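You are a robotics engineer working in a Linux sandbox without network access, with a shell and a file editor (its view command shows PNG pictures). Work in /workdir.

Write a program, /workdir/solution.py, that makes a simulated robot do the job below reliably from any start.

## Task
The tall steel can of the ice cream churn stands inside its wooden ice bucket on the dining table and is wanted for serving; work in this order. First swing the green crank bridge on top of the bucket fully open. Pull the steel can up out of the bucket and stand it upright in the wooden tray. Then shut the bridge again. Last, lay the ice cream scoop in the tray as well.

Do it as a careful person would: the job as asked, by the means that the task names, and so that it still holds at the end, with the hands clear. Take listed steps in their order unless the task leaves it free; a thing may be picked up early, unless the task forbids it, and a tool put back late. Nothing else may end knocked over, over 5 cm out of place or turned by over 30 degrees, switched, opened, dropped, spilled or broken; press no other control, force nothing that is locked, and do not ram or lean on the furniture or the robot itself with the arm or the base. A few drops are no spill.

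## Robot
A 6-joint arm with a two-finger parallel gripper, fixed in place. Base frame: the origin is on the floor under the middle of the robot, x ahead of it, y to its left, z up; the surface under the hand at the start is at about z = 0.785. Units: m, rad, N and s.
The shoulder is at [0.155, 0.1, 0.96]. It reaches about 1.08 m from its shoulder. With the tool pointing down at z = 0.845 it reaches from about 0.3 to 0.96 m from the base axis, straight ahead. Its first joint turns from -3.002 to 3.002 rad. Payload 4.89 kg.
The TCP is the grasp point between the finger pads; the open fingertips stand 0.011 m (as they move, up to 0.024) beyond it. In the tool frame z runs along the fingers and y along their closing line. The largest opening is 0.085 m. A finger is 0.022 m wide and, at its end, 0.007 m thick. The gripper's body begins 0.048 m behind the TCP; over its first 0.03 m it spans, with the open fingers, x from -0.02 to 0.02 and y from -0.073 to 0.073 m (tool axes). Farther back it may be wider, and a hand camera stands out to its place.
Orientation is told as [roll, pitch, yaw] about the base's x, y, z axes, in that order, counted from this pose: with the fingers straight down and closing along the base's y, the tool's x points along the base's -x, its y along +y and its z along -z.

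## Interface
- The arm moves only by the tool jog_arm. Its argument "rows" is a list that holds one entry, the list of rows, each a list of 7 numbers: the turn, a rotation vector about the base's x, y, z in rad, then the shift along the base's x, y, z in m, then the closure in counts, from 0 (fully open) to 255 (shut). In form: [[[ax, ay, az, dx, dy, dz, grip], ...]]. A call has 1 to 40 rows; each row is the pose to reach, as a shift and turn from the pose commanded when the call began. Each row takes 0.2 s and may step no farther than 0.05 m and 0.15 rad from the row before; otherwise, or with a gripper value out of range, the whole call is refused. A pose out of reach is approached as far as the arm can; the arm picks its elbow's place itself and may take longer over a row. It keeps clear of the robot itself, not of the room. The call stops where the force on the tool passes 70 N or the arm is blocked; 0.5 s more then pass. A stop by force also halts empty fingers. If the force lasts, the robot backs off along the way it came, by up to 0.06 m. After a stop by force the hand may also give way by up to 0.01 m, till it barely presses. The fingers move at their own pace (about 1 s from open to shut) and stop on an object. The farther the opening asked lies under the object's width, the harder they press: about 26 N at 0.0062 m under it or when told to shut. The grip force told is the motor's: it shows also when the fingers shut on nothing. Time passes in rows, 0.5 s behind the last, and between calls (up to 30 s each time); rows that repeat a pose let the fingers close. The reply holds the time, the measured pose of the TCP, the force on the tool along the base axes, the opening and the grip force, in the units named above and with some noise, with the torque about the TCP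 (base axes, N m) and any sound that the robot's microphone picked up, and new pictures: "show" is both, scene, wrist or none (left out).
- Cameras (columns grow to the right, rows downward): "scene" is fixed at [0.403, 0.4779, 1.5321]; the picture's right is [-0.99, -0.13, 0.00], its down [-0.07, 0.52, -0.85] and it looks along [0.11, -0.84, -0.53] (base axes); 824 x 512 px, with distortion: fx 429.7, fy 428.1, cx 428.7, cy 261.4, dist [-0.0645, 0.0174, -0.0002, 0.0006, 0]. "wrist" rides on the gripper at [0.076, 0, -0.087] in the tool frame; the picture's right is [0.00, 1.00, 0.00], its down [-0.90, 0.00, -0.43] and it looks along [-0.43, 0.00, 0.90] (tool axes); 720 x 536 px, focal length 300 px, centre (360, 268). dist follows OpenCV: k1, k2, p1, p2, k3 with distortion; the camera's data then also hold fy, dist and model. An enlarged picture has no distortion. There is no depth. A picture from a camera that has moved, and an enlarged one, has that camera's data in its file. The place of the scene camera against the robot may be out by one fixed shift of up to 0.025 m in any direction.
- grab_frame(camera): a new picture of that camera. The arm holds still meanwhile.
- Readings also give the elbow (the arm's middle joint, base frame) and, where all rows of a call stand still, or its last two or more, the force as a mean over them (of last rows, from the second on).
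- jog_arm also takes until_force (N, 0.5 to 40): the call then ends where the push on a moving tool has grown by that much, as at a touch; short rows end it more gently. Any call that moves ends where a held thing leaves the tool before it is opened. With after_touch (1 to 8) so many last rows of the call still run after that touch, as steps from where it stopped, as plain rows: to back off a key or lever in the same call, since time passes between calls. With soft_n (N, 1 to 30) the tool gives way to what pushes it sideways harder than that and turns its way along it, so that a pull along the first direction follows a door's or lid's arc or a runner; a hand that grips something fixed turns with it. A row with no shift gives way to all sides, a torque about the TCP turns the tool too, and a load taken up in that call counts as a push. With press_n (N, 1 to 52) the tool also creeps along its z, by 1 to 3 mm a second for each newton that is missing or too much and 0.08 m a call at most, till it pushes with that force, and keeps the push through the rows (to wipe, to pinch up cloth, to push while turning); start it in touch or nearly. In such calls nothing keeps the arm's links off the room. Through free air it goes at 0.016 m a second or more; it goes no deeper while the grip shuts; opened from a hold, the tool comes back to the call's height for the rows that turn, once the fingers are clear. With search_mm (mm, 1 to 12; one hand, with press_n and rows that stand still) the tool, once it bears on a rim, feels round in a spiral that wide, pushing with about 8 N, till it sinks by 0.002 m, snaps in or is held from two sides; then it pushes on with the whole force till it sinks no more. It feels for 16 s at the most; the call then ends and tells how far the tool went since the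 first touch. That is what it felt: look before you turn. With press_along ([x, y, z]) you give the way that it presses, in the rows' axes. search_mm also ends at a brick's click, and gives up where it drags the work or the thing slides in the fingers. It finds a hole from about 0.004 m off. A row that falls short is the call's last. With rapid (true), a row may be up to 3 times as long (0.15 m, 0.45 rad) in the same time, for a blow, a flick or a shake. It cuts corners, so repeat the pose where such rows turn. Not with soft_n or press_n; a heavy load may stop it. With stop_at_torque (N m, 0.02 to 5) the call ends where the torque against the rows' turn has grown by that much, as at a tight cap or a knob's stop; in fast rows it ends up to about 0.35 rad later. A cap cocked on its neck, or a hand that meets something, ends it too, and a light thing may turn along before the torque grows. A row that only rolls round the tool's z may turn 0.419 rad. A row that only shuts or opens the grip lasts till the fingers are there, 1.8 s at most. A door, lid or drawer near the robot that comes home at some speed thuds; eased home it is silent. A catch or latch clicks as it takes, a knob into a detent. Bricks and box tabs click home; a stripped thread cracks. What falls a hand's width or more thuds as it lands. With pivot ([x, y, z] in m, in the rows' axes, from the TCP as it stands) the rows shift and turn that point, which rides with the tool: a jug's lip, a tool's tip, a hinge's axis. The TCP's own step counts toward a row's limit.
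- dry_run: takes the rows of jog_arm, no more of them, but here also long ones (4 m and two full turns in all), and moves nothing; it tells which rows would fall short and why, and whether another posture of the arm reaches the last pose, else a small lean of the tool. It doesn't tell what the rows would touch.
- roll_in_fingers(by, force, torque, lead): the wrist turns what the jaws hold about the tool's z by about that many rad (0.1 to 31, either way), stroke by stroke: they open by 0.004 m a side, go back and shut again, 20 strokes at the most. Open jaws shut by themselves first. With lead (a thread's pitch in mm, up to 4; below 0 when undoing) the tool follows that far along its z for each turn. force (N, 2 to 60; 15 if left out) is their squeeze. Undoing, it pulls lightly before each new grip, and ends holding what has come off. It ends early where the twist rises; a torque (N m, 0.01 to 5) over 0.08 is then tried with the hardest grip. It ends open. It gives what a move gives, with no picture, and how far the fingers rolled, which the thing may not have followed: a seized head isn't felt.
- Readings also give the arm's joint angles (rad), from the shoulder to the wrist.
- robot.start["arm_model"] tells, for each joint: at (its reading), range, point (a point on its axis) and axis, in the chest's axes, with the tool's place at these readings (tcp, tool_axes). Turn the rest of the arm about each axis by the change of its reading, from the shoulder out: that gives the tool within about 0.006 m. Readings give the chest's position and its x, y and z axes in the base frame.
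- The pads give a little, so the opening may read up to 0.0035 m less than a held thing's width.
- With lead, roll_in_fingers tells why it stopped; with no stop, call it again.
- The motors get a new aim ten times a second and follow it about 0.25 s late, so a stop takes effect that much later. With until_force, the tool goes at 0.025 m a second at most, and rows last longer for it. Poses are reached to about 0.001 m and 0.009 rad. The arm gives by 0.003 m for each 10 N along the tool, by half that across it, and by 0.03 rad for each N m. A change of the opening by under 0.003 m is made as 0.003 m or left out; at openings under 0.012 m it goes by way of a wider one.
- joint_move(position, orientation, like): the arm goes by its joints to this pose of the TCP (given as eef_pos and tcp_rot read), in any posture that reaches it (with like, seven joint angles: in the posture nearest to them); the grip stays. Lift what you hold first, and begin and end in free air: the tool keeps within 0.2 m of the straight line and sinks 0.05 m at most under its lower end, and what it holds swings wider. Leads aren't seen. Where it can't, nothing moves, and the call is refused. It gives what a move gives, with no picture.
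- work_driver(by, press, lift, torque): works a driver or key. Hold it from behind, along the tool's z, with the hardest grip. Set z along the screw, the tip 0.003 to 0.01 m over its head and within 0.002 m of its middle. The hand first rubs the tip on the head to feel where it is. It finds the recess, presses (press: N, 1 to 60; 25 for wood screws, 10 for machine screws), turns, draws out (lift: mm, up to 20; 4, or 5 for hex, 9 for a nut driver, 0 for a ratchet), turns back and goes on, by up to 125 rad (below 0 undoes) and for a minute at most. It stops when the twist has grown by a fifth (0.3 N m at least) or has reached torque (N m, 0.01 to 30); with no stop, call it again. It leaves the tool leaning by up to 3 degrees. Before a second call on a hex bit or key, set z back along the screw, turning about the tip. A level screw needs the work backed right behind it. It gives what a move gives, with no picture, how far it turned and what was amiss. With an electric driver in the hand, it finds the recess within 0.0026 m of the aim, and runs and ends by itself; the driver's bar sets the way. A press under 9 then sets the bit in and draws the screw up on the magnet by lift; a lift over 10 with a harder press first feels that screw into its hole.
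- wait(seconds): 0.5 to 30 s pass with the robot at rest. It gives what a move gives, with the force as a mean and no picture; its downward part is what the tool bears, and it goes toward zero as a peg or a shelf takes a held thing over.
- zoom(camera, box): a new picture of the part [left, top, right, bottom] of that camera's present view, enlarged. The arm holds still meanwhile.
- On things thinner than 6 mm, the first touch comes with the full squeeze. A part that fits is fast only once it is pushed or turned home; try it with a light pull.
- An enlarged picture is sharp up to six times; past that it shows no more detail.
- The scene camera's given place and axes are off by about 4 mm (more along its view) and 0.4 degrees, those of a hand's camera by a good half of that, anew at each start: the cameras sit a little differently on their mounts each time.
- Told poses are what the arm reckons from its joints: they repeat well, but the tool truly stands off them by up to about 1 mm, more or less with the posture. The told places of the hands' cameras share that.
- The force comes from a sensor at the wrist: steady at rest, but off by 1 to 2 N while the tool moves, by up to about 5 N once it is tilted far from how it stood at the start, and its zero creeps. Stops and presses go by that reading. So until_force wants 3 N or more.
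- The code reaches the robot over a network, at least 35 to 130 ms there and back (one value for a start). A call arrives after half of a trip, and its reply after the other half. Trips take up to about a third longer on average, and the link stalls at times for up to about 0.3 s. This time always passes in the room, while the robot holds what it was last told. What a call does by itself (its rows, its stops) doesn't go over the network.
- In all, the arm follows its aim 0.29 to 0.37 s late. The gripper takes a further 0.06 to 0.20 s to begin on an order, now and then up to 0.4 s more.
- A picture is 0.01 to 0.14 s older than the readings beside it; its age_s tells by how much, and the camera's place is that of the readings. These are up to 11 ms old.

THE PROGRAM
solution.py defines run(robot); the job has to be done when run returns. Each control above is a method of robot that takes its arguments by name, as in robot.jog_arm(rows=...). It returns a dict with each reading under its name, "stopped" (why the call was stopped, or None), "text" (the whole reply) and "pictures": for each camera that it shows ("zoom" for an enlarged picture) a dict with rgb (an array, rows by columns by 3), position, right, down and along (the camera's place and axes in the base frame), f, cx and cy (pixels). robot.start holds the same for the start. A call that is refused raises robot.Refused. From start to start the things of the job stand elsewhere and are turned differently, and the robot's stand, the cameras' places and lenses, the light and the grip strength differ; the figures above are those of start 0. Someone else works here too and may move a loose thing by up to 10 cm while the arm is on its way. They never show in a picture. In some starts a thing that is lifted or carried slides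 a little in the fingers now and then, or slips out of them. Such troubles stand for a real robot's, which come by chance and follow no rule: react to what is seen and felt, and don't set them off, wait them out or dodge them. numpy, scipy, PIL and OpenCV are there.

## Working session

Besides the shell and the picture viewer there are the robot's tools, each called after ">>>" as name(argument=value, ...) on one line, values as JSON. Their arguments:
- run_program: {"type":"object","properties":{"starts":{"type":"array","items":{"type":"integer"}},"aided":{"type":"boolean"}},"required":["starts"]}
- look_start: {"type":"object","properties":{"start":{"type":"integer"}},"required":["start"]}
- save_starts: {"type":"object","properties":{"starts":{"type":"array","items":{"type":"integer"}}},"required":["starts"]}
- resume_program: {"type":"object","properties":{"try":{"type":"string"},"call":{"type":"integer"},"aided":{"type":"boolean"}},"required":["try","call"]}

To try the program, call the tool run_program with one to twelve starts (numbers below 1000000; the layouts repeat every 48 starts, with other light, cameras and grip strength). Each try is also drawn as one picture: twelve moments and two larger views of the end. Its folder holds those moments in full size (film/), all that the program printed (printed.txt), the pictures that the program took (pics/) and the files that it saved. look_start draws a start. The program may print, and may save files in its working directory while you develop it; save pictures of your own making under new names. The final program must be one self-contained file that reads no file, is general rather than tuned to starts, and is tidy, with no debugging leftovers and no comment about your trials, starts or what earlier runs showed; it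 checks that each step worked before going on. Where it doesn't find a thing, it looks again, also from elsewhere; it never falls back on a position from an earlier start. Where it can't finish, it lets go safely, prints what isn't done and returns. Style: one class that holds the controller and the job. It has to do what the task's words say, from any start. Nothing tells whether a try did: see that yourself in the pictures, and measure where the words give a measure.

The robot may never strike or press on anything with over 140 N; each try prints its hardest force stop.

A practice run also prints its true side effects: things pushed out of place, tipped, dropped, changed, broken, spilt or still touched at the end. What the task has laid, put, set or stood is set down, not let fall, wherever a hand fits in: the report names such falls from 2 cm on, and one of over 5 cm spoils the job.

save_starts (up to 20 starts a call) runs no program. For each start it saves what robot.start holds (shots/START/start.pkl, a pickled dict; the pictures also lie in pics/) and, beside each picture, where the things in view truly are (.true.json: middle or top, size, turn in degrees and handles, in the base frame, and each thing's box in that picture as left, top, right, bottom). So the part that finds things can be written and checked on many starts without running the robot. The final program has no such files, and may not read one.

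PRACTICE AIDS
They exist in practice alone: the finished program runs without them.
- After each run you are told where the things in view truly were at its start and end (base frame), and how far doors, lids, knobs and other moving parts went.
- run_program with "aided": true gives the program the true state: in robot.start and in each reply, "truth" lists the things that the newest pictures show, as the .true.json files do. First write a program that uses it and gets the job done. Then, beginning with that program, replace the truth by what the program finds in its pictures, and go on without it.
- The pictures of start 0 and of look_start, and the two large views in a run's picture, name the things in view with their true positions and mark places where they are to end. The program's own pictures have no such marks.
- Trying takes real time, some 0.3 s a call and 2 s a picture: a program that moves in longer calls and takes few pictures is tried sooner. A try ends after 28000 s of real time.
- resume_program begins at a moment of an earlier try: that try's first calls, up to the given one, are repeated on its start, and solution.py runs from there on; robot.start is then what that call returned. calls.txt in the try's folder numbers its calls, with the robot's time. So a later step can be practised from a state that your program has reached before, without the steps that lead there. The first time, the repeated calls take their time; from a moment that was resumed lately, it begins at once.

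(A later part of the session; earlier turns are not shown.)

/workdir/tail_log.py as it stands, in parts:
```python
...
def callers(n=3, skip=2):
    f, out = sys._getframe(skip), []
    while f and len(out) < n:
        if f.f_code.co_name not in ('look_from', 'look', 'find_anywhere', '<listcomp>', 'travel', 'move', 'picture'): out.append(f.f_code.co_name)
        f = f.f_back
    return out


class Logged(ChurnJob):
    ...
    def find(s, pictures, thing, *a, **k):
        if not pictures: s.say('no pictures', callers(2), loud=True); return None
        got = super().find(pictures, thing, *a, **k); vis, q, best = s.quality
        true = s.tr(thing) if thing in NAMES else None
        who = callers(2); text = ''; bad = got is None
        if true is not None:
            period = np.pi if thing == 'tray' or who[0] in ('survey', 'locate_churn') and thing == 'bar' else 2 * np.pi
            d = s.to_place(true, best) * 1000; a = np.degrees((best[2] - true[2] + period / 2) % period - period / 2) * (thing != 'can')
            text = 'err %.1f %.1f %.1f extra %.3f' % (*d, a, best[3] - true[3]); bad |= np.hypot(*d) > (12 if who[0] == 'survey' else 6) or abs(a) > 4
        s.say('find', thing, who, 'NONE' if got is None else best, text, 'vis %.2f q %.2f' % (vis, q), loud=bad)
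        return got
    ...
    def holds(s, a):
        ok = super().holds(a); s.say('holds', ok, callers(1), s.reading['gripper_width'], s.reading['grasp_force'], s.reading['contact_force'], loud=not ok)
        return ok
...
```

>>> run_program(starts=[14,31,35,41,40,23], aided=true)

```text
start 14: the program ran to its end; ended at 320 s after 158 calls; force stops 0; side effects: none; picture: runs/024_start14/film.png
truly, at the start (base frame, m): churn bridge middle [0.43, -0.349, 0.998], turned to -0.0 degrees (shut 0.0, open 105.0); churn can middle [0.43, -0.35, 0.876], turned -180.0 degrees; wooden tray top [0.79, -0.55, 0.794], turned 180.0 degrees; ice cream scoop middle [0.672, -0.145, 0.798], turned -165.0 degrees
truly, at the end (base frame, m): churn bridge middle [0.432, -0.348, 0.998], turned to -0.0 degrees (shut 0.0, open 105.0); churn can middle [0.856, -0.504, 0.876], turned 179.0 degrees; wooden tray top [0.79, -0.55, 0.794], turned -180.0 degrees; ice cream scoop middle [0.721, -0.556, 0.807], turned -59.0 degrees; churn dasher middle [0.856, -0.504, 0.867], turned to 0.0 degrees (shut 0.0, open 360.0); wooden tray middle [0.79, -0.55, 0.805], turned -180.0 degrees; churn crank middle [0.433, -0.294, 1.076], turned to 0.0 degrees (shut 0.0, open 360.0); ice cream churn middle [0.432, -0.355, 0.885], turned 179.0 degrees; orange middle [0.771, -0.927, 0.93], turned 180.0 degrees
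truly, parts that move: churn bridge turns from 0 (shut) to 105 (open) degrees: -0 at the start, -0 to 105 on the way, -0 at the end; churn crank turns from 0 (shut) to 360 (open) degrees: 0 at the start, 0 to 0 on the way, 0 at the end; churn dasher turns from 0 (shut) to 360 (open) degrees: -0 at the start, -1.8 to -0 on the way, 0 at the end
   92 find bar ['locate_bridge', 'open_bridge'] [ 0.423 -0.352  1.612  1.836] err -2.2 6.9 2.4 extra 0.008 vis 2.00 q 0.85
The job is done.
time 319.9 mount [ 0.98   0.59  -0.992]

start 31: the program ran to its end; ended at 418 s after 209 calls; force stops 0; side effects: none; picture: runs/024_start31/film.png
truly, at the start (base frame, m): churn bridge middle [0.43, -0.249, 0.998], turned to -0.0 degrees (shut 0.0, open 105.0); churn can middle [0.43, -0.25, 0.876], turned 180.0 degrees; wooden tray top [0.79, -0.45, 0.794], turned 180.0 degrees; ice cream scoop middle [0.744, -0.157, 0.798], turned 170.0 degrees; churn crank middle [0.43, -0.194, 1.076], turned to 0.0 degrees (shut 0.0, open 360.0)
truly, at the end (base frame, m): churn bridge middle [0.431, -0.249, 0.998], turned to -0.0 degrees (shut 0.0, open 105.0); churn can middle [0.865, -0.468, 0.876], turned -157.0 degrees; wooden tray top [0.79, -0.45, 0.794], turned 180.0 degrees; ice cream scoop middle [0.743, -0.429, 0.807], turned 44.0 degrees; churn dasher middle [0.865, -0.468, 0.867], turned to -0.3 degrees (shut 0.0, open 360.0); wooden tray middle [0.79, -0.45, 0.805], turned 180.0 degrees; churn crank middle [0.431, -0.195, 1.076], turned to -0.0 degrees (shut 0.0, open 360.0); ice cream churn middle [0.431, -0.256, 0.885], turned 180.0 degrees; orange middle [0.77, -0.827, 0.93], turned 180.0 degrees
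truly, parts that move: churn bridge turns from 0 (shut) to 105 (open) degrees: -0 at the start, -0 to 105 on the way, -0 at the end; churn crank turns from 0 (shut) to 360 (open) degrees: 0 at the start, 0 to 0 on the way, -0 at the end; churn dasher turns from 0 (shut) to 360 (open) degrees: -0 at the start, -0.3 to -0 on the way, -0.3 at the end
  132 stop ['take_can', 'serve_can', 'run'] err [-0.     0.001 -0.166] [0.6, 0.7, -0.5] 0.0 stopped in row 7: the held thing left the tool; the commanded pose is now the measured one
  132 holds False ['carry'] 0.0 23.7 [0.6, 0.7, -0.5]
  132 holds False ['carry'] 0.0 23.7 [0.6, 0.7, -0.5]
  132 holds False ['carry'] 0.0 23.7 [0.6, 0.7, -0.5]
  132 holds False ['carry'] 0.0 23.7 [0.6, 0.7, -0.5]
  323 moved scoop [-0.006 -0.073 -0.489] ['take_scoop', 'serve_scoop'] tilt 1
  323 find scoop ['take_scoop', 'serve_scoop'] NONE err 9.4 -41.9 32.1 extra 0.000 vis 0.65 q 0.40
  323 holds False ['take_scoop'] 0.0464 0.1 [-0.5, 1.0, -0.5]
The job is done.
time 417.6 mount [ 0.223 -0.881 -2.872]

start 35: the program ran to its end; ended at 374 s after 179 calls; force stops 0; side effects: none; picture: runs/024_start35/film.png
truly, at the start (base frame, m): churn bridge middle [0.349, 0.43, 0.998], turned to -0.0 degrees (shut 0.0, open 105.0); churn can middle [0.35, 0.43, 0.876], turned -90.0 degrees; wooden tray top [0.55, 0.79, 0.794], turned -90.0 degrees; ice cream scoop middle [0.2, 0.966, 0.798], turned -164.0 degrees; churn crank middle [0.294, 0.43, 1.076], turned to 0.0 degrees (shut 0.0, open 360.0)
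truly, at the end (base frame, m): churn bridge middle [0.348, 0.43, 0.998], turned to -0.0 degrees (shut 0.0, open 105.0); churn can middle [0.492, 0.824, 0.876], turned 74.0 degrees; wooden tray top [0.55, 0.79, 0.794], turned -90.0 degrees; ice cream scoop middle [0.567, 0.715, 0.807], turned -135.0 degrees; churn dasher middle [0.492, 0.824, 0.867], turned to -0.0 degrees (shut 0.0, open 360.0); wooden tray middle [0.55, 0.79, 0.805], turned -90.0 degrees; churn crank middle [0.294, 0.43, 1.076], turned to 0.0 degrees (shut 0.0, open 360.0); ice cream churn middle [0.355, 0.43, 0.885], turned -90.0 degrees
truly, parts that move: churn bridge turns from 0 (shut) to 105 (open) degrees: -0 at the start, -0 to 105 on the way, -0 at the end; churn crank turns from 0 (shut) to 360 (open) degrees: 0 at the start, 0 to 0 on the way, 0 at the end; churn dasher turns from 0 (shut) to 360 (open) degrees: 0 at the start, -0.2 to 0 on the way, -0 at the end
   40 find scoop ['survey', 'run'] [0.199 0.97  0.074 0.   ] err 0.3 -4.3 168.3 extra 0.000 vis 3.28 q 0.91
  120 find bar ['locate_bridge', 'open_bridge'] [0.351 0.44  3.094 1.824] err -1.2 -9.9 -2.7 extra -0.007 vis 2.00 q 0.88
  216 find bar ['locate_bridge', 'shut_bridge'] [0.35  0.437 3.108 1.824] err -0.3 -6.6 -1.9 extra -0.007 vis 2.00 q 0.88
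The job is done.
time 373.7 mount [0.845 0.795 0.69 ]

start 41: the program ran to its end; ended at 386 s after 188 calls; force stops 0; side effects: none; picture: runs/024_start41/film.png
truly, at the start (base frame, m): churn bridge middle [0.551, 0.34, 0.998], turned to -0.0 degrees (shut 0.0, open 105.0); churn can middle [0.551, 0.34, 0.876], turned -135.0 degrees; wooden tray top [0.947, 0.453, 0.794], turned -135.0 degrees; ice cream scoop middle [0.651, 0.591, 0.798], turned 49.0 degrees; churn crank middle [0.512, 0.379, 1.076], turned to 0.0 degrees (shut 0.0, open 360.0)
truly, at the end (base frame, m): churn bridge middle [0.55, 0.336, 0.998], turned to -0.0 degrees (shut 0.0, open 105.0); churn can middle [0.932, 0.512, 0.876], turned -135.0 degrees; wooden tray top [0.947, 0.453, 0.794], turned -135.0 degrees; ice cream scoop middle [0.899, 0.398, 0.807], turned 0.0 degrees; churn crank middle [0.511, 0.375, 1.076], turned to -0.0 degrees (shut 0.0, open 360.0); churn dasher middle [0.932, 0.512, 0.867], turned to -0.0 degrees (shut 0.0, open 360.0); ice cream churn middle [0.555, 0.332, 0.885], turned -135.0 degrees; wooden tray middle [0.947, 0.453, 0.805], turned -135.0 degrees; orange middle [1.2, 0.173, 0.93], turned -135.0 degrees
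truly, parts that move: churn bridge turns from 0 (shut) to 105 (open) degrees: -0 at the start, -0 to 105 on the way, -0 at the end; churn crank turns from 0 (shut) to 360 (open) degrees: 0 at the start, 0 to 0 on the way, -0 at the end; churn dasher turns from 0 (shut) to 360 (open) degrees: 0 at the start, 0 to 0 on the way, -0 at the end
  288 moved scoop [ 0.01   0.094 -0.279] ['take_scoop', 'serve_scoop'] tilt 1
  288 find scoop ['take_scoop', 'serve_scoop'] NONE err -75.9 -60.8 14.6 extra 0.000 vis 0.59 q 0.20
  288 holds False ['take_scoop'] 0.0464 0.0 [0.1, -0.2, 0.4]
The job is done.
time 386.2 mount [-0.182  1.941  1.309]

start 40: the program ran to its end; ended at 356 s after 167 calls; force stops 0; side effects: none; picture: runs/024_start40/film.png
truly, at the start (base frame, m): churn bridge middle [0.551, 0.34, 0.998], turned to -0.0 degrees (shut 0.0, open 105.0); churn can middle [0.552, 0.339, 0.876], turned -135.0 degrees; wooden tray top [0.948, 0.453, 0.794], turned -135.0 degrees; ice cream scoop middle [0.681, 0.585, 0.798], turned -76.0 degrees; churn crank middle [0.512, 0.379, 1.076], turned to 0.0 degrees (shut 0.0, open 360.0)
truly, at the end (base frame, m): churn bridge middle [0.553, 0.341, 0.998], turned to -0.0 degrees (shut 0.0, open 105.0); churn can middle [0.839, 0.424, 0.876], turned -89.0 degrees; wooden tray top [0.948, 0.453, 0.794], turned -135.0 degrees; ice cream scoop middle [0.96, 0.375, 0.807], turned -120.0 degrees; churn dasher middle [0.839, 0.424, 0.867], turned to -0.0 degrees (shut 0.0, open 360.0); churn crank middle [0.514, 0.38, 1.076], turned to -0.0 degrees (shut 0.0, open 360.0); wooden tray middle [0.948, 0.453, 0.805], turned -135.0 degrees; ice cream churn middle [0.557, 0.336, 0.885], turned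 -135.0 degrees; orange middle [1.2, 0.172, 0.93], turned -135.0 degrees; orange middle [1.186, 0.107, 0.911], turned 84.0 degrees
truly, parts that move: churn bridge turns from 0 (shut) to 105 (open) degrees: -0 at the start, -0 to 105 on the way, -0 at the end; churn crank turns from 0 (shut) to 360 (open) degrees: 0 at the start, 0 to 0 on the way, -0 at the end; churn dasher turns from 0 (shut) to 360 (open) degrees: 0 at the start, 0 to 0 on the way, -0 at the end
The job is done.
time 355.9 mount [ 2.75  -1.658 -3.306]

start 23: the program ran to its end; ended at 372 s after 175 calls; force stops 0; side effects: none; picture: runs/024_start23/film.png
truly, at the start (base frame, m): churn bridge middle [0.349, 0.43, 0.998], turned to -0.0 degrees (shut 0.0, open 105.0); churn can middle [0.35, 0.43, 0.876], turned -90.0 degrees; wooden tray top [0.55, 0.79, 0.794], turned -90.0 degrees; ice cream scoop middle [0.179, 0.858, 0.798], turned -103.0 degrees; churn crank middle [0.294, 0.43, 1.076], turned to 0.0 degrees (shut 0.0, open 360.0)
truly, at the end (base frame, m): churn bridge middle [0.35, 0.433, 0.998], turned to -0.0 degrees (shut 0.0, open 105.0); churn can middle [0.493, 0.827, 0.876], turned 79.0 degrees; wooden tray top [0.55, 0.79, 0.794], turned -90.0 degrees; ice cream scoop middle [0.554, 0.721, 0.807], turned 29.0 degrees; churn dasher middle [0.493, 0.827, 0.867], turned to -0.5 degrees (shut 0.0, open 360.0); churn crank middle [0.296, 0.433, 1.076], turned to 0.0 degrees (shut 0.0, open 360.0); wooden tray middle [0.55, 0.79, 0.805], turned -90.0 degrees; ice cream churn middle [0.357, 0.432, 0.885], turned -90.0 degrees
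truly, parts that move: churn bridge turns from 0 (shut) to 105 (open) degrees: -0 at the start, -0 to 105 on the way, -0 at the end; churn crank turns from 0 (shut) to 360 (open) degrees: 0 at the start, 0 to 0 on the way, 0 at the end; churn dasher turns from 0 (shut) to 360 (open) degrees: 0 at the start, -0.5 to 0 on the way, -0.5 at the end
  113 find bar ['locate_bridge', 'open_bridge'] [0.355 0.438 3.14  1.829] err -4.1 -7.6 -0.7 extra -0.001 vis 2.00 q 0.88
  113 find bar ['locate_bridge', 'open_bridge'] [0.354 0.437 3.147 1.833] err -3.1 -6.1 -0.3 extra 0.003 vis 2.00 q 0.88
  213 find bar ['locate_bridge', 'shut_bridge'] [0.355 0.44  3.126 1.824] err -3.6 -9.1 -1.4 extra -0.005 vis 2.00 q 0.88
  213 find bar ['locate_bridge', 'shut_bridge'] [0.354 0.437 3.147 1.833] err -2.8 -6.0 -0.3 extra 0.003 vis 2.00 q 0.88
The job is done.
time 372.3 mount [ 3.277 -1.038 -3.279]
```

View /workdir/runs/024_start31/film.png

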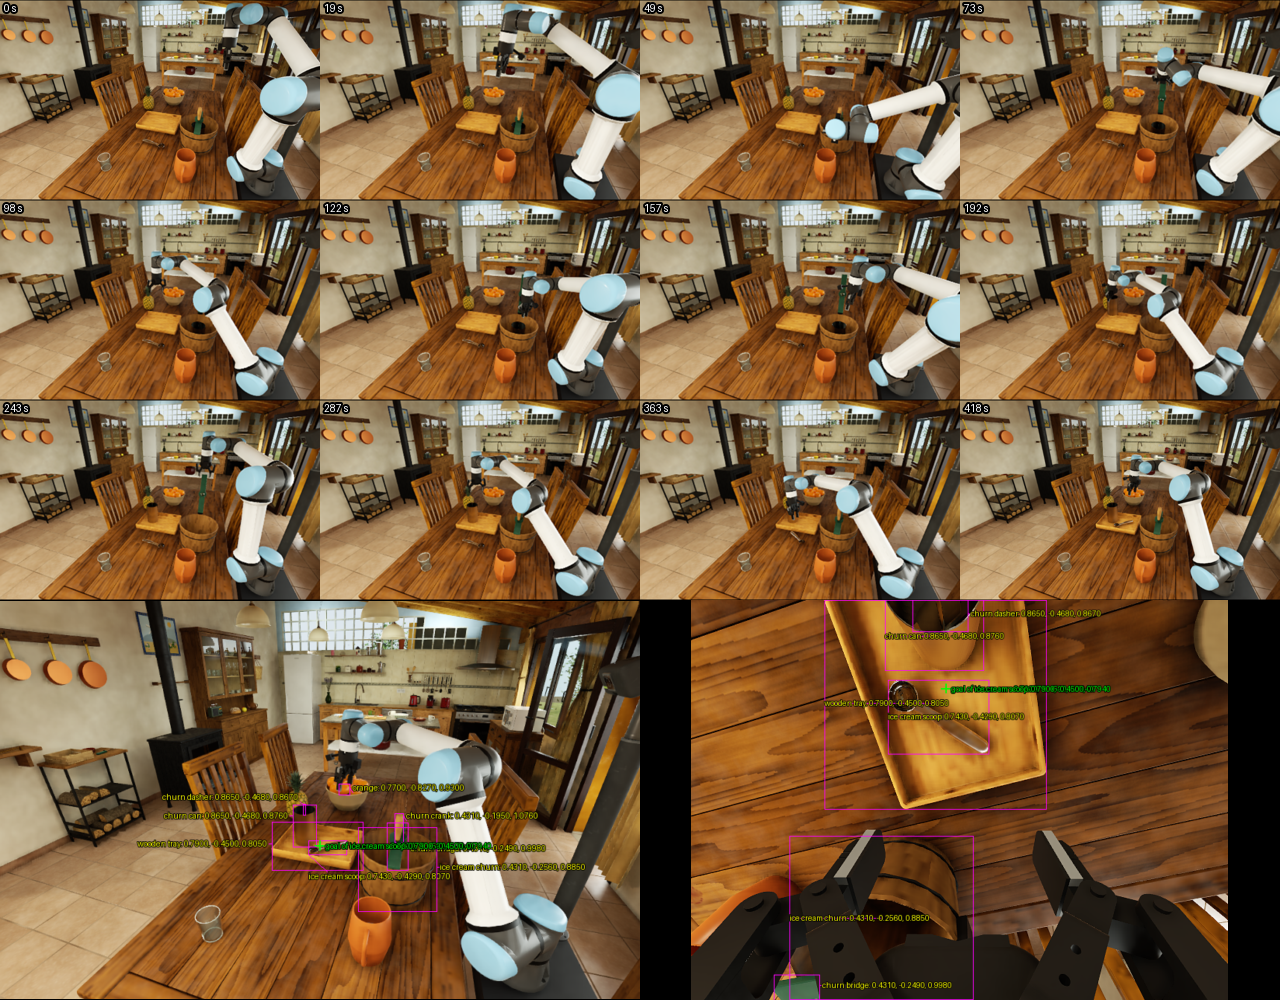

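```bash
cd /workdir; grep -v " route " runs/024_start31/trace.txt | cut -c1-190 | sed -n 14,48p
```

```text
   92 find bar ['locate_bridge', 'open_bridge'] [ 0.43  -0.25   1.569  1.833] err 0.5 1.0 -0.1 extra 0.000 vis 2.00 q 0.90
  102 find tray ['locate_tray', 'serve_can'] [ 0.79  -0.451  0.001  0.   ] err 0.3 0.9 0.1 extra 0.000 vis 1.73 q 0.98
  111 find can ['locate_can', 'serve_can'] [ 0.43  -0.249  1.569 -0.009] err -0.0 -1.6 -0.0 extra -0.009 vis 2.00 q 0.98
  123 find can ['take_can', 'serve_can'] [ 0.43  -0.25   1.569 -0.005] err -0.0 -1.1 -0.0 extra -0.005 vis 0.87 q 0.97
  129 find can ['take_can', 'serve_can'] [ 0.429 -0.25   1.569 -0.003] err 0.7 -0.7 -0.0 extra -0.003 vis 0.58 q 0.87
  131 holds True ['take_can'] 0.0029 25.8 [0.1, -0.7, 0.6]
  132 stop ['take_can', 'serve_can', 'run'] err [-0.     0.001 -0.166] [0.6, 0.7, -0.5] 0.0 stopped in row 7: the held thing left the tool; the commanded pose is now the measured one
  132 holds False ['carry'] 0.0 23.7 [0.6, 0.7, -0.5]
  132 holds False ['carry'] 0.0 23.7 [0.6, 0.7, -0.5]
  132 holds False ['carry'] 0.0 23.7 [0.6, 0.7, -0.5]
  132 holds False ['carry'] 0.0 23.7 [0.6, 0.7, -0.5]
  132 release width 0.0 z 1.0228 [0.6, 0.7, -0.5]
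  149 moved can [-0.004 -0.006  0.017] ['look_at', 'locate_tray'] tilt 0
  151 find tray ['locate_tray', 'serve_can'] [ 0.79  -0.45  -0.004  0.   ] err -0.1 0.1 -0.2 extra 0.000 vis 1.60 q 0.98
  161 find can ['locate_can', 'serve_can'] [ 0.425 -0.256  0.941 -0.007] err 0.7 -1.3 -0.0 extra -0.007 vis 2.00 q 0.97
  168 find can ['take_can', 'serve_can'] [ 0.425 -0.255  0.941 -0.004] err 0.7 -1.6 -0.0 extra -0.004 vis 0.68 q 0.99
  174 find can ['take_can', 'serve_can'] [ 0.425 -0.255  0.941 -0.003] err 0.7 -1.7 -0.0 extra -0.003 vis 0.57 q 0.99
  176 holds True ['take_can'] 0.0064 29.3 [0.9, -0.3, 0.2]
  181 holds True ['carry'] 0.006 30.0 [1.7, 0.0, -2.9]
  197 stop ['feel', 'lower', 'carry'] err [0.    0.    0.016] [1.9, -0.1, -1.7] 0.0064 stopped in row 15: the force on the tool changed by as much as was asked; the commanded pose now lies o
  197 release width 0.0064 z 0.9601 [1.9, -0.1, -1.7]
  206 moved can [ 0.439 -0.211  0.384] ['look_at', 'locate_tray'] tilt 0
  208 find tray ['locate_tray', 'serve_can'] [ 0.791 -0.45  -0.009  0.   ] err -0.9 0.3 -0.5 extra 0.000 vis 1.62 q 0.97
  215 find can ['locate_can', 'serve_can'] [ 0.865 -0.467  0.879 -0.002] err -0.5 -1.4 -0.0 extra -0.002 vis 2.00 q 0.98
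  231 find bar ['locate_bridge', 'shut_bridge'] [ 0.43  -0.25   1.57   1.839] err 1.3 1.5 -0.0 extra 0.007 vis 2.00 q 0.90
  231 find bar ['locate_bridge', 'shut_bridge'] [ 0.43  -0.25   1.569  1.833] err 0.7 0.9 -0.1 extra 0.000 vis 2.00 q 0.90
  236 find bar ['swing_bridge', 'shut_bridge'] [ 0.431 -0.249  1.569  1.833] err 1.6 0.2 -0.1 extra 0.000 vis 1.00 q 0.91
  247 holds True ['lead_bar'] 0.04 29.7 [0.3, -0.1, -0.4]
  251 holds True ['lead_bar'] 0.04 29.6 [-2.1, -1.4, -2.4]
  260 holds True ['lead_bar'] 0.04 29.7 [0.2, 0.1, 1.2]
  266 holds True ['lead_bar'] 0.04 29.9 [-2.0, 0.6, 0.2]
  268 stop ['feel', 'swing_bridge', 'shut_bridge'] err [-0.001 -0.     0.013] [-0.3, -0.3, 1.6] 0.04 stopped in row 6: the force on the tool changed by as much as was asked; the commanded po
  281 find bar ['locate_bridge', 'shut_bridge'] [ 0.428 -0.247  1.575 -0.059] err 3.9 1.9 0.3 extra -0.059 vis 2.00 q 0.87
  281 find bar ['locate_bridge', 'shut_bridge'] [ 0.43  -0.248  1.562  0.   ] err 2.9 -0.1 -0.5 extra 0.000 vis 2.00 q 0.86
  291 find tray ['locate_tray', 'serve_can'] [ 0.789 -0.451 -0.005  0.   ] err 0.7 0.5 -0.3 extra 0.000 vis 1.77 q 0.93
```

```bash
cd /workdir && for r in runs/01[79]_* runs/024_*; do echo -n "${r:5} "; grep -E "holds (True|False) \['(take_can|carry|take_scoop)|left the tool|release" $r/trace.txt | awk '{ if ($2=="holds") printf "%s:%s ", substr($4,3,6), $5; else if ($2=="release") printf "rel:%s | ", $4; else printf "LEFT(%s) ", $0 ~ /take_can/ ? "can" : "x" }' | sed 's/carry.:0.0 //g'; echo; done
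```

```text
017_start14 take_c:0.0065 LEFT(can) rel:0.0 | take_c:0.0068 carry':0.0068 carry':0.0059 carry':0.0065 carry':0.0065 carry':0.0053 carry':0.0053 rel:0.0031 | 
017_start35 take_c:0.0065 carry':0.0065 rel:0.0065 | 
017_start36 take_c:0.0063 carry':0.0063 carry':0.004 rel:0.004 | take_s:0.0277 LEFT(x) rel:0.0 | take_s:0.0281 carry':0.0281 carry':0.0277 rel:0.0267 | 
017_start40 take_c:0.0197 take_c:0.0067 carry':0.0067 rel:0.0067 | take_s:0.0252 LEFT(x) rel:0.0 | take_s:0.0252 LEFT(x) rel:0.0 | take_s:0.0267 carry':0.0267 rel:0.0267 | 
019_start11 take_c:0.0073 carry':0.0073 rel:0.0073 | take_s:0.0263 carry':0.0263 rel:0.0263 | 
019_start12 take_c:0.0047 carry':0.0047 rel:0.0047 | take_s:0.0266 carry':0.0266 carry':0.0266 rel:0.0266 | 
019_start14 take_c:0.0059 carry':0.0059 rel:0.0031 | take_s:0.0267 carry':0.0267 rel:0.0267 | 
019_start24 take_c:0.0072 carry':0.0072 rel:0.0072 | take_s:0.0268 carry':0.0268 rel:0.0268 | 
019_start31 take_c:0.006 carry':0.006 rel:0.0056 | 
019_start35 take_c:0.004 carry':0.004 rel:0.004 | take_s:0.0281 carry':0.0281 carry':0.0281 carry':0.0281 carry':0.0281 carry':0.0281 carry':0.0281 rel:0.0275 | 
019_start39 take_c:0.0048 carry':0.0052 rel:0.0048 | take_s:0.0276 carry':0.0276 rel:0.0276 | 
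019_start41 take_c:0.0064 carry':0.0064 carry':0.0064 rel:0.0064 | 
024_start14 take_c:0.0065 carry':0.0065 rel:0.0043 | take_s:0.0267 carry':0.0267 rel:0.0267 | 
024_start23 take_c:0.0047 carry':0.0047 rel:0.0047 | take_s:0.0273 carry':0.0273 rel:0.0273 | 
024_start31 take_c:0.0029 LEFT(can) rel:0.0 | take_c:0.0064 carry':0.006 rel:0.0064 | take_s:0.0464 take_s:0.0272 carry':0.0272 rel:0.0272 | 
024_start35 take_c:0.0065 carry':0.0065 rel:0.0065 | take_s:0.0275 carry':0.0275 rel:0.0275 | 
024_start40 take_c:0.0061 carry':0.0055 rel:0.0055 | take_s:0.0273 carry':0.0273 rel:0.0273 | 
024_start41 take_c:0.008 carry':0.008 rel:0.008 | take_s:0.0464 take_s:0.0281 carry':0.0281 rel:0.0281 | 
```

```bash
cd /workdir && sed -i "s/s.say('holds', ok, callers(1), s.reading\['gripper_width'\], s.reading\['grasp_force'\], s.reading\['contact_force'\], loud=not ok)/s.say('holds', ok, callers(1), s.reading['gripper_width'], s.reading['grasp_force'], s.reading['contact_force'], loud=not ok and callers(1) != ['carry'])/; s/bad |= np.hypot(\*d) > (12 if who\[0\] == 'survey' else 6) or abs(a) > 4/bad |= np.hypot(*d) > (12 if who[0] in ('survey', 'locate_bridge') else 7) or abs(a) > 4 and who[0] != 'survey'/" tail_log.py && cat core.py tail_log.py > solution.py && grep -c "callers(1) != " solution.py
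```

```text
1
```

>>> run_program(starts=[96,97,98,99,100,101,102,103,104,105,106,107])

```text
start 96: the program ran to its end; ended at 369 s after 178 calls; force stops 0; side effects: none; picture: runs/025_start96/film.png
truly, at the start (base frame, m): churn bridge middle [0.43, -0.299, 0.998], turned to -0.0 degrees (shut 0.0, open 105.0); churn can middle [0.43, -0.3, 0.876], turned 180.0 degrees; wooden tray top [0.79, -0.5, 0.794], turned 180.0 degrees; ice cream scoop middle [0.654, -0.017, 0.798], turned 136.0 degrees; churn crank middle [0.43, -0.244, 1.076], turned to 0.0 degrees (shut 0.0, open 360.0)
truly, at the end (base frame, m): churn bridge middle [0.428, -0.299, 0.998], turned to -0.0 degrees (shut 0.0, open 105.0); churn can middle [0.87, -0.475, 0.876], turned 54.0 degrees; wooden tray top [0.79, -0.5, 0.794], turned 180.0 degrees; ice cream scoop middle [0.716, -0.505, 0.807], turned -60.0 degrees; churn dasher middle [0.87, -0.475, 0.867], turned to 0.0 degrees (shut 0.0, open 360.0); wooden tray middle [0.79, -0.5, 0.805], turned 180.0 degrees; churn crank middle [0.428, -0.244, 1.076], turned to 0.0 degrees (shut 0.0, open 360.0); ice cream churn middle [0.428, -0.306, 0.885], turned -180.0 degrees; orange middle [0.77, -0.877, 0.93], turned 180.0 degrees
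truly, parts that move: churn bridge turns from 0 (shut) to 105 (open) degrees: -0 at the start, -0 to 105 on the way, -0 at the end; churn crank turns from 0 (shut) to 360 (open) degrees: 0 at the start, 0 to 0 on the way, 0 at the end; churn dasher turns from 0 (shut) to 360 (open) degrees: 0 at the start, -0.6 to 0 on the way, 0 at the end
  125 find can ['take_can', 'serve_can'] NONE  vis 0.55 q 0.31
  125 holds False ['take_can'] 0.0195 0.1 [-0.3, -0.1, 1.1]
  188 stop ['feel', 'lower', 'carry'] err [0.    0.001 0.03 ] [0.3, 0.0, -0.9] 0.0027 stopped in row 11: the force on the tool changed by as much as was asked; the commanded pose now lies on the row's line, as far along as the tool got
The job is done.
time 368.7 mount [ 3.472 -0.009 -0.263]

start 97: the program ran to its end; ended at 334 s after 162 calls; force stops 0; side effects: none; picture: runs/025_start97/film.png
truly, at the start (base frame, m): churn bridge middle [0.43, -0.249, 0.998], turned to -0.0 degrees (shut 0.0, open 105.0); churn can middle [0.43, -0.25, 0.876], turned -180.0 degrees; wooden tray top [0.79, -0.45, 0.794], turned 180.0 degrees; ice cream scoop middle [0.757, 0.038, 0.798], turned -116.0 degrees; churn crank middle [0.43, -0.194, 1.076], turned to 0.0 degrees (shut 0.0, open 360.0)
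truly, at the end (base frame, m): churn bridge middle [0.427, -0.25, 0.998], turned to -0.0 degrees (shut 0.0, open 105.0); churn can middle [0.903, -0.387, 0.876], turned -169.0 degrees; wooden tray top [0.79, -0.45, 0.794], turned -180.0 degrees; ice cream scoop middle [0.81, -0.468, 0.807], turned -28.0 degrees; churn dasher middle [0.903, -0.387, 0.867], turned to -0.1 degrees (shut 0.0, open 360.0); wooden tray middle [0.79, -0.45, 0.805], turned -180.0 degrees; orange middle [0.771, -0.827, 0.93], turned 180.0 degrees; pineapple middle [1.0, -0.7, 0.92], turned 180.0 degrees; churn crank middle [0.426, -0.195, 1.076], turned to -0.0 degrees (shut 0.0, open 360.0); orange middle [0.714, -0.863, 0.911], turned 39.0 degrees; orange middle [0.826, -0.864, 0.911], turned -60.0 degrees
truly, parts that move: churn bridge turns from 0 (shut) to 105 (open) degrees: -0 at the start, -0 to 105 on the way, -0 at the end; churn crank turns from 0 (shut) to 360 (open) degrees: 0 at the start, 0 to 0 on the way, -0 at the end; churn dasher turns from 0 (shut) to 360 (open) degrees: 0 at the start, -0.4 to 0 on the way, -0.1 at the end
  152 stop ['feel', 'lower', 'carry'] err [0.001 0.001 0.022] [-0.2, 0.5, -0.9] 0.006 stopped in row 13: the force on the tool changed by as much as was asked; the commanded pose now lies on the row's line, as far along as the tool got
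The job is done.
time 334.0 mount [2.049 2.501 0.011]

start 98: the program ran to its end; ended at 393 s after 185 calls; force stops 0; side effects: none; picture: runs/025_start98/film.png
truly, at the start (base frame, m): churn bridge middle [0.48, -0.299, 0.998], turned to -0.0 degrees (shut 0.0, open 105.0); churn can middle [0.48, -0.3, 0.876], turned 180.0 degrees; wooden tray top [0.84, -0.5, 0.794], turned 180.0 degrees; ice cream scoop middle [0.719, 0.019, 0.798], turned -155.0 degrees
truly, at the end (base frame, m): churn bridge middle [0.477, -0.3, 0.998], turned to -0.0 degrees (shut 0.0, open 105.0); churn can middle [0.872, -0.451, 0.876], turned -3.0 degrees; wooden tray top [0.84, -0.5, 0.794], turned 180.0 degrees; ice cream scoop middle [0.787, -0.544, 0.807], turned -31.0 degrees; churn dasher middle [0.872, -0.451, 0.867], turned to 0.1 degrees (shut 0.0, open 360.0); wooden tray middle [0.84, -0.5, 0.805], turned 180.0 degrees; churn crank middle [0.477, -0.245, 1.076], turned to 0.0 degrees (shut 0.0, open 360.0); ice cream churn middle [0.477, -0.307, 0.885], turned -180.0 degrees; orange middle [0.82, -0.877, 0.93], turned 180.0 degrees; orange middle [0.764, -0.913, 0.911], turned 39.0 degrees
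truly, parts that move: churn bridge turns from 0 (shut) to 105 (open) degrees: -0 at the start, -0 to 105 on the way, -0 at the end; churn crank turns from 0 (shut) to 360 (open) degrees: 0 at the start, 0 to 0 on the way, 0 at the end; churn dasher turns from 0 (shut) to 360 (open) degrees: 0 at the start, 0 to 0.3 on the way, 0.1 at the end
  284 holds False ['take_scoop'] 0.0463 0.1 [1.0, -0.2, -0.1]
The job is done.
time 392.9 mount [4.831 0.911 0.035]

start 99: the program ran to its end; ended at 329 s after 162 calls; force stops 0; side effects: none; picture: runs/025_start99/film.png
truly, at the start (base frame, m): churn bridge middle [0.43, -0.349, 0.998], turned to -0.0 degrees (shut 0.0, open 105.0); churn can middle [0.43, -0.35, 0.876], turned -180.0 degrees; wooden tray top [0.79, -0.55, 0.794], turned 180.0 degrees; ice cream scoop middle [0.923, -0.252, 0.798], turned 53.0 degrees; churn crank middle [0.43, -0.294, 1.076], turned to 0.0 degrees (shut 0.0, open 360.0)
truly, at the end (base frame, m): churn bridge middle [0.432, -0.348, 0.998], turned to -0.0 degrees (shut 0.0, open 105.0); churn can middle [0.86, -0.492, 0.876], turned 79.0 degrees; wooden tray top [0.79, -0.55, 0.794], turned -180.0 degrees; ice cream scoop middle [0.725, -0.536, 0.807], turned -44.0 degrees; churn dasher middle [0.86, -0.492, 0.867], turned to -0.7 degrees (shut 0.0, open 360.0); churn crank middle [0.432, -0.293, 1.076], turned to -0.0 degrees (shut 0.0, open 360.0); wooden tray middle [0.79, -0.55, 0.805], turned -180.0 degrees; ice cream churn middle [0.432, -0.355, 0.885], turned 180.0 degrees; orange middle [0.771, -0.927, 0.93], turned 180.0 degrees
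truly, parts that move: churn bridge turns from 0 (shut) to 105 (open) degrees: -0 at the start, -0 to 105 on the way, -0 at the end; churn crank turns from 0 (shut) to 360 (open) degrees: 0 at the start, 0 to 0 on the way, -0 at the end; churn dasher turns from 0 (shut) to 360 (open) degrees: -0 at the start, -0.8 to -0 on the way, -0.7 at the end
The job is done.
time 329.1 mount [-0.606 -1.603  0.965]

start 100: the program ran to its end; ended at 325 s after 160 calls; force stops 0; side effects: none; picture: runs/025_start100/film.png
truly, at the start (base frame, m): churn bridge middle [0.43, -0.349, 0.998], turned to -0.0 degrees (shut 0.0, open 105.0); churn can middle [0.43, -0.35, 0.876], turned -180.0 degrees; wooden tray top [0.79, -0.55, 0.794], turned 180.0 degrees; ice cream scoop middle [0.868, -0.208, 0.798], turned -148.0 degrees; churn crank middle [0.43, -0.294, 1.076], turned to 0.0 degrees (shut 0.0, open 360.0)
truly, at the end (base frame, m): churn bridge middle [0.431, -0.348, 0.998], turned to -0.0 degrees (shut 0.0, open 105.0); churn can middle [0.854, -0.495, 0.876], turned -167.0 degrees; wooden tray top [0.79, -0.55, 0.794], turned -180.0 degrees; ice cream scoop middle [0.721, -0.551, 0.807], turned -45.0 degrees; churn dasher middle [0.854, -0.495, 0.867], turned to 0.0 degrees (shut 0.0, open 360.0); wooden tray middle [0.79, -0.55, 0.805], turned -180.0 degrees; churn crank middle [0.431, -0.294, 1.076], turned to 0.0 degrees (shut 0.0, open 360.0); ice cream churn middle [0.431, -0.355, 0.885], turned 180.0 degrees; orange middle [0.771, -0.927, 0.93], turned 180.0 degrees
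truly, parts that move: churn bridge turns from 0 (shut) to 105 (open) degrees: -0 at the start, -0 to 105 on the way, -0 at the end; churn crank turns from 0 (shut) to 360 (open) degrees: 0 at the start, 0 to 0 on the way, 0 at the end; churn dasher turns from 0 (shut) to 360 (open) degrees: 0 at the start, 0 to 0 on the way, 0 at the end
The job is done.
time 325.2 mount [-1.615  0.149 -0.675]

start 101: the program ran to its end; ended at 352 s after 171 calls; force stops 0; side effects: none; picture: runs/025_start101/film.png
truly, at the start (base frame, m): churn bridge middle [0.48, -0.299, 0.998], turned to -0.0 degrees (shut 0.0, open 105.0); churn can middle [0.48, -0.3, 0.876], turned 180.0 degrees; wooden tray top [0.84, -0.5, 0.794], turned 180.0 degrees; ice cream scoop middle [0.889, -0.181, 0.798], turned 40.0 degrees; churn crank middle [0.48, -0.244, 1.076], turned to 0.0 degrees (shut 0.0, open 360.0)
truly, at the end (base frame, m): churn bridge middle [0.478, -0.3, 0.998], turned to -0.0 degrees (shut 0.0, open 105.0); churn can middle [0.904, -0.52, 0.876], turned 17.0 degrees; wooden tray top [0.84, -0.5, 0.794], turned 180.0 degrees; ice cream scoop middle [0.763, -0.496, 0.807], turned -135.0 degrees; churn dasher middle [0.904, -0.52, 0.867], turned to -0.6 degrees (shut 0.0, open 360.0); churn crank middle [0.478, -0.246, 1.076], turned to -0.0 degrees (shut 0.0, open 360.0); wooden tray middle [0.84, -0.5, 0.805], turned 180.0 degrees; ice cream churn middle [0.478, -0.307, 0.885], turned -180.0 degrees; orange middle [0.82, -0.877, 0.93], turned 180.0 degrees
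truly, parts that move: churn bridge turns from 0 (shut) to 105 (open) degrees: -0 at the start, -0 to 105 on the way, -0 at the end; churn crank turns from 0 (shut) to 360 (open) degrees: 0 at the start, 0 to 0 on the way, -0 at the end; churn dasher turns from 0 (shut) to 360 (open) degrees: 0 at the start, -0.6 to 0 on the way, -0.6 at the end
  116 find can ['take_can', 'serve_can'] NONE  vis 0.72 q 0.27
The job is done.
time 352.0 mount [2.657 0.071 1.426]

start 102: the program ran to its end; ended at 380 s after 185 calls; force stops 0; side effects: none; picture: runs/025_start102/film.png
truly, at the start (base frame, m): churn bridge middle [0.48, -0.299, 0.998], turned to -0.0 degrees (shut 0.0, open 105.0); churn can middle [0.48, -0.3, 0.876], turned 180.0 degrees; wooden tray top [0.84, -0.5, 0.794], turned 180.0 degrees; ice cream scoop middle [0.692, -0.052, 0.798], turned -123.0 degrees; churn crank middle [0.48, -0.244, 1.076], turned to 0.0 degrees (shut 0.0, open 360.0)
truly, at the end (base frame, m): churn bridge middle [0.476, -0.301, 0.998], turned to -0.0 degrees (shut 0.0, open 105.0); churn can middle [0.868, -0.451, 0.876], turned 177.0 degrees; wooden tray top [0.84, -0.5, 0.794], turned 180.0 degrees; ice cream scoop middle [0.784, -0.54, 0.807], turned -29.0 degrees; churn dasher middle [0.868, -0.451, 0.867], turned to 0.2 degrees (shut 0.0, open 360.0); wooden tray middle [0.84, -0.5, 0.805], turned 180.0 degrees; churn crank middle [0.476, -0.247, 1.076], turned to 0.0 degrees (shut 0.0, open 360.0); ice cream churn middle [0.476, -0.308, 0.885], turned -179.0 degrees; orange middle [0.82, -0.877, 0.93], turned 180.0 degrees; orange middle [0.764, -0.913, 0.911], turned 39.0 degrees
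truly, parts that move: churn bridge turns from 0 (shut) to 105 (open) degrees: -0 at the start, -0 to 105 on the way, -0 at the end; churn crank turns from 0 (shut) to 360 (open) degrees: 0 at the start, 0 to 0 on the way, 0 at the end; churn dasher turns from 0 (shut) to 360 (open) degrees: 0 at the start, 0 to 0.3 on the way, 0.2 at the end
  270 holds False ['take_scoop'] 0.0465 0.1 [0.2, -0.1, -0.4]
The job is done.
time 380.4 mount [0.994 2.849 0.262]

start 103: the program ran to its end; ended at 392 s after 185 calls; force stops 0; side effects: none; picture: runs/025_start103/film.png
truly, at the start (base frame, m): churn bridge middle [0.48, -0.249, 0.998], turned to -0.0 degrees (shut 0.0, open 105.0); churn can middle [0.48, -0.25, 0.876], turned 180.0 degrees; wooden tray top [0.84, -0.45, 0.794], turned 180.0 degrees; ice cream scoop middle [0.738, 0.007, 0.798], turned -41.0 degrees; churn crank middle [0.48, -0.194, 1.076], turned to 0.0 degrees (shut 0.0, open 360.0)
truly, at the end (base frame, m): churn bridge middle [0.48, -0.249, 0.998], turned to -0.0 degrees (shut 0.0, open 105.0); churn can middle [0.908, -0.4, 0.876], turned -30.0 degrees; wooden tray top [0.84, -0.45, 0.794], turned 180.0 degrees; ice cream scoop middle [0.771, -0.455, 0.807], turned -60.0 degrees; churn dasher middle [0.908, -0.4, 0.867], turned to 0.4 degrees (shut 0.0, open 360.0); wooden tray middle [0.84, -0.45, 0.805], turned 180.0 degrees; churn crank middle [0.48, -0.194, 1.076], turned to 0.0 degrees (shut 0.0, open 360.0); ice cream churn middle [0.48, -0.256, 0.885], turned -180.0 degrees; orange middle [0.82, -0.827, 0.93], turned 180.0 degrees
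truly, parts that move: churn bridge turns from 0 (shut) to 105 (open) degrees: -0 at the start, -0 to 105 on the way, -0 at the end; churn crank turns from 0 (shut) to 360 (open) degrees: 0 at the start, 0 to 0 on the way, 0 at the end; churn dasher turns from 0 (shut) to 360 (open) degrees: 0 at the start, 0 to 0.4 on the way, 0.4 at the end
  139 stop ['take_can', 'serve_can', 'run'] err [ 0.     0.001 -0.14 ] [-1.0, 0.2, 0.1] 0.0 stopped in row 9: the held thing left the tool; the commanded pose is now the measured one
The job is done.
time 392.0 mount [ 0.518 -1.682  1.996]

start 104: the program ran to its end; ended at 316 s after 154 calls; force stops 0; side effects: none; picture: runs/025_start104/film.png
truly, at the start (base frame, m): churn bridge middle [0.43, -0.249, 0.998], turned to -0.0 degrees (shut 0.0, open 105.0); churn can middle [0.43, -0.25, 0.876], turned 180.0 degrees; wooden tray top [0.79, -0.45, 0.794], turned 180.0 degrees; ice cream scoop middle [0.821, 0.01, 0.798], turned 179.0 degrees; churn crank middle [0.43, -0.194, 1.076], turned to 0.0 degrees (shut 0.0, open 360.0)
truly, at the end (base frame, m): churn bridge middle [0.427, -0.25, 0.998], turned to -0.0 degrees (shut 0.0, open 105.0); churn can middle [0.854, -0.473, 0.876], turned 177.0 degrees; wooden tray top [0.79, -0.45, 0.794], turned 180.0 degrees; ice cream scoop middle [0.717, -0.455, 0.807], turned -75.0 degrees; churn dasher middle [0.854, -0.473, 0.867], turned to 1.3 degrees (shut 0.0, open 360.0); churn crank middle [0.427, -0.196, 1.076], turned to 0.0 degrees (shut 0.0, open 360.0); wooden tray middle [0.79, -0.45, 0.805], turned 180.0 degrees; ice cream churn middle [0.427, -0.257, 0.885], turned -180.0 degrees
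truly, parts that move: churn bridge turns from 0 (shut) to 105 (open) degrees: -0 at the start, -0 to 105 on the way, -0 at the end; churn crank turns from 0 (shut) to 360 (open) degrees: 0 at the start, 0 to 0 on the way, 0 at the end; churn dasher turns from 0 (shut) to 360 (open) degrees: 0 at the start, 0 to 1.3 on the way, 1.3 at the end
The job is done.
time 316.4 mount [-0.026  1.555  5.561]

start 105: the program ran to its end; ended at 325 s after 164 calls; force stops 0; side effects: none; picture: runs/025_start105/film.png
truly, at the start (base frame, m): churn bridge middle [0.43, -0.299, 0.998], turned to -0.0 degrees (shut 0.0, open 105.0); churn can middle [0.43, -0.3, 0.876], turned -180.0 degrees; wooden tray top [0.79, -0.5, 0.794], turned 180.0 degrees; ice cream scoop middle [0.659, 0.043, 0.798], turned -137.0 degrees; churn crank middle [0.43, -0.244, 1.076], turned to 0.0 degrees (shut 0.0, open 360.0)
truly, at the end (base frame, m): churn bridge middle [0.431, -0.299, 0.998], turned to -0.0 degrees (shut 0.0, open 105.0); churn can middle [0.864, -0.478, 0.876], turned 75.0 degrees; wooden tray top [0.79, -0.5, 0.794], turned -180.0 degrees; ice cream scoop middle [0.719, -0.503, 0.807], turned -60.0 degrees; churn dasher middle [0.864, -0.478, 0.867], turned to -0.7 degrees (shut 0.0, open 360.0); wooden tray middle [0.79, -0.5, 0.805], turned -180.0 degrees; churn crank middle [0.431, -0.244, 1.076], turned to 0.0 degrees (shut 0.0, open 360.0); ice cream churn middle [0.431, -0.306, 0.885], turned -180.0 degrees; orange middle [0.771, -0.877, 0.93], turned 180.0 degrees
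truly, parts that move: churn bridge turns from 0 (shut) to 105 (open) degrees: -0 at the start, -0 to 105 on the way, -0 at the end; churn crank turns from 0 (shut) to 360 (open) degrees: 0 at the start, 0 to 0 on the way, 0 at the end; churn dasher turns from 0 (shut) to 360 (open) degrees: 0 at the start, -0.7 to 0 on the way, -0.7 at the end
The job is done.
time 324.8 mount [-0.3   -1.537  0.638]

start 106: the program ran to its end; ended at 511 s after 233 calls; force stops 0; side effects: none; picture: runs/025_start106/film.png
truly, at the start (base frame, m): churn bridge middle [0.43, -0.349, 0.998], turned to -0.0 degrees (shut 0.0, open 105.0); churn can middle [0.43, -0.35, 0.876], turned 180.0 degrees; wooden tray top [0.79, -0.55, 0.794], turned 180.0 degrees; ice cream scoop middle [0.847, -0.15, 0.798], turned -115.0 degrees; churn crank middle [0.43, -0.294, 1.076], turned to 0.0 degrees (shut 0.0, open 360.0)
truly, at the end (base frame, m): churn bridge middle [0.429, -0.349, 0.998], turned to -0.0 degrees (shut 0.0, open 105.0); churn can middle [0.869, -0.53, 0.876], turned -146.0 degrees; wooden tray top [0.79, -0.55, 0.794], turned 180.0 degrees; ice cream scoop middle [0.717, -0.554, 0.807], turned -119.0 degrees; churn dasher middle [0.869, -0.53, 0.867], turned to -0.7 degrees (shut 0.0, open 360.0); wooden tray middle [0.79, -0.55, 0.805], turned 180.0 degrees; churn crank middle [0.429, -0.294, 1.076], turned to -0.0 degrees (shut 0.0, open 360.0); ice cream churn middle [0.429, -0.356, 0.885], turned -180.0 degrees; orange middle [0.77, -0.927, 0.93], turned 180.0 degrees
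truly, parts that move: churn bridge turns from 0 (shut) to 105 (open) degrees: -0 at the start, -0 to 105 on the way, -0 at the end; churn crank turns from 0 (shut) to 360 (open) degrees: 0 at the start, 0 to 0 on the way, -0 at the end; churn dasher turns from 0 (shut) to 360 (open) degrees: 0 at the start, -0.7 to 0.4 on the way, -0.7 at the end
  134 stop ['feel', 'take_can', 'serve_can'] err [0.001 0.    0.026] [0.4, -0.6, 0.5] 0.0196 stopped in row 11: the force on the tool changed by as much as was asked; the commanded pose now lies on the row's line, as far along as the tool got
  134 holds False ['take_can'] 0.0196 0.1 [0.4, -0.6, 0.5]
  201 stop ['feel', 'lower', 'carry'] err [-0.001  0.     0.022] [0.7, 1.0, -1.7] 0.0048 stopped in row 14: the force on the tool changed by as much as was asked; the commanded pose now lies on the row's line, as far along as the tool got
  343 stop ['take_scoop', 'serve_scoop', 'run'] err [-0.    -0.001  0.   ] [-0.2, 0.6, 0.2] 0.0 stopped in row 9: the held thing left the tool; the commanded pose is now the measured one
  404 stop ['take_scoop', 'serve_scoop', 'run'] err [-0. -0.  0.] [0.6, 1.1, 0.1] 0.0 stopped in row 9: the held thing left the tool; the commanded pose is now the measured one
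The job is done.
time 511.0 mount [1.385 0.741 1.589]

start 107: the program ran to its end; ended at 325 s after 158 calls; force stops 0; side effects: none; picture: runs/025_start107/film.png
truly, at the start (base frame, m): churn bridge middle [0.482, -0.409, 0.998], turned to -0.0 degrees (shut 0.0, open 105.0); churn can middle [0.481, -0.41, 0.876], turned 135.0 degrees; wooden tray top [0.594, -0.806, 0.794], turned 135.0 degrees; ice cream scoop middle [0.752, -0.465, 0.798], turned -92.0 degrees; churn crank middle [0.52, -0.371, 1.076], turned to 0.0 degrees (shut 0.0, open 360.0)
truly, at the end (base frame, m): churn bridge middle [0.481, -0.41, 0.998], turned to -0.0 degrees (shut 0.0, open 105.0); churn can middle [0.561, -0.695, 0.876], turned 119.0 degrees; wooden tray top [0.594, -0.806, 0.794], turned 135.0 degrees; ice cream scoop middle [0.587, -0.854, 0.807], turned 165.0 degrees; churn dasher middle [0.561, -0.695, 0.867], turned to 0.1 degrees (shut 0.0, open 360.0); wooden tray middle [0.594, -0.806, 0.805], turned 135.0 degrees; churn crank middle [0.52, -0.371, 1.076], turned to 0.0 degrees (shut 0.0, open 360.0); ice cream churn middle [0.477, -0.414, 0.885], turned 135.0 degrees
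truly, parts that move: churn bridge turns from 0 (shut) to 105 (open) degrees: -0 at the start, -0 to 105 on the way, -0 at the end; churn crank turns from 0 (shut) to 360 (open) degrees: 0 at the start, 0 to 0 on the way, 0 at the end; churn dasher turns from 0 (shut) to 360 (open) degrees: 0 at the start, 0 to 0.2 on the way, 0.1 at the end
The job is done.
time 324.5 mount [ 2.005 -0.423  2.806]
```

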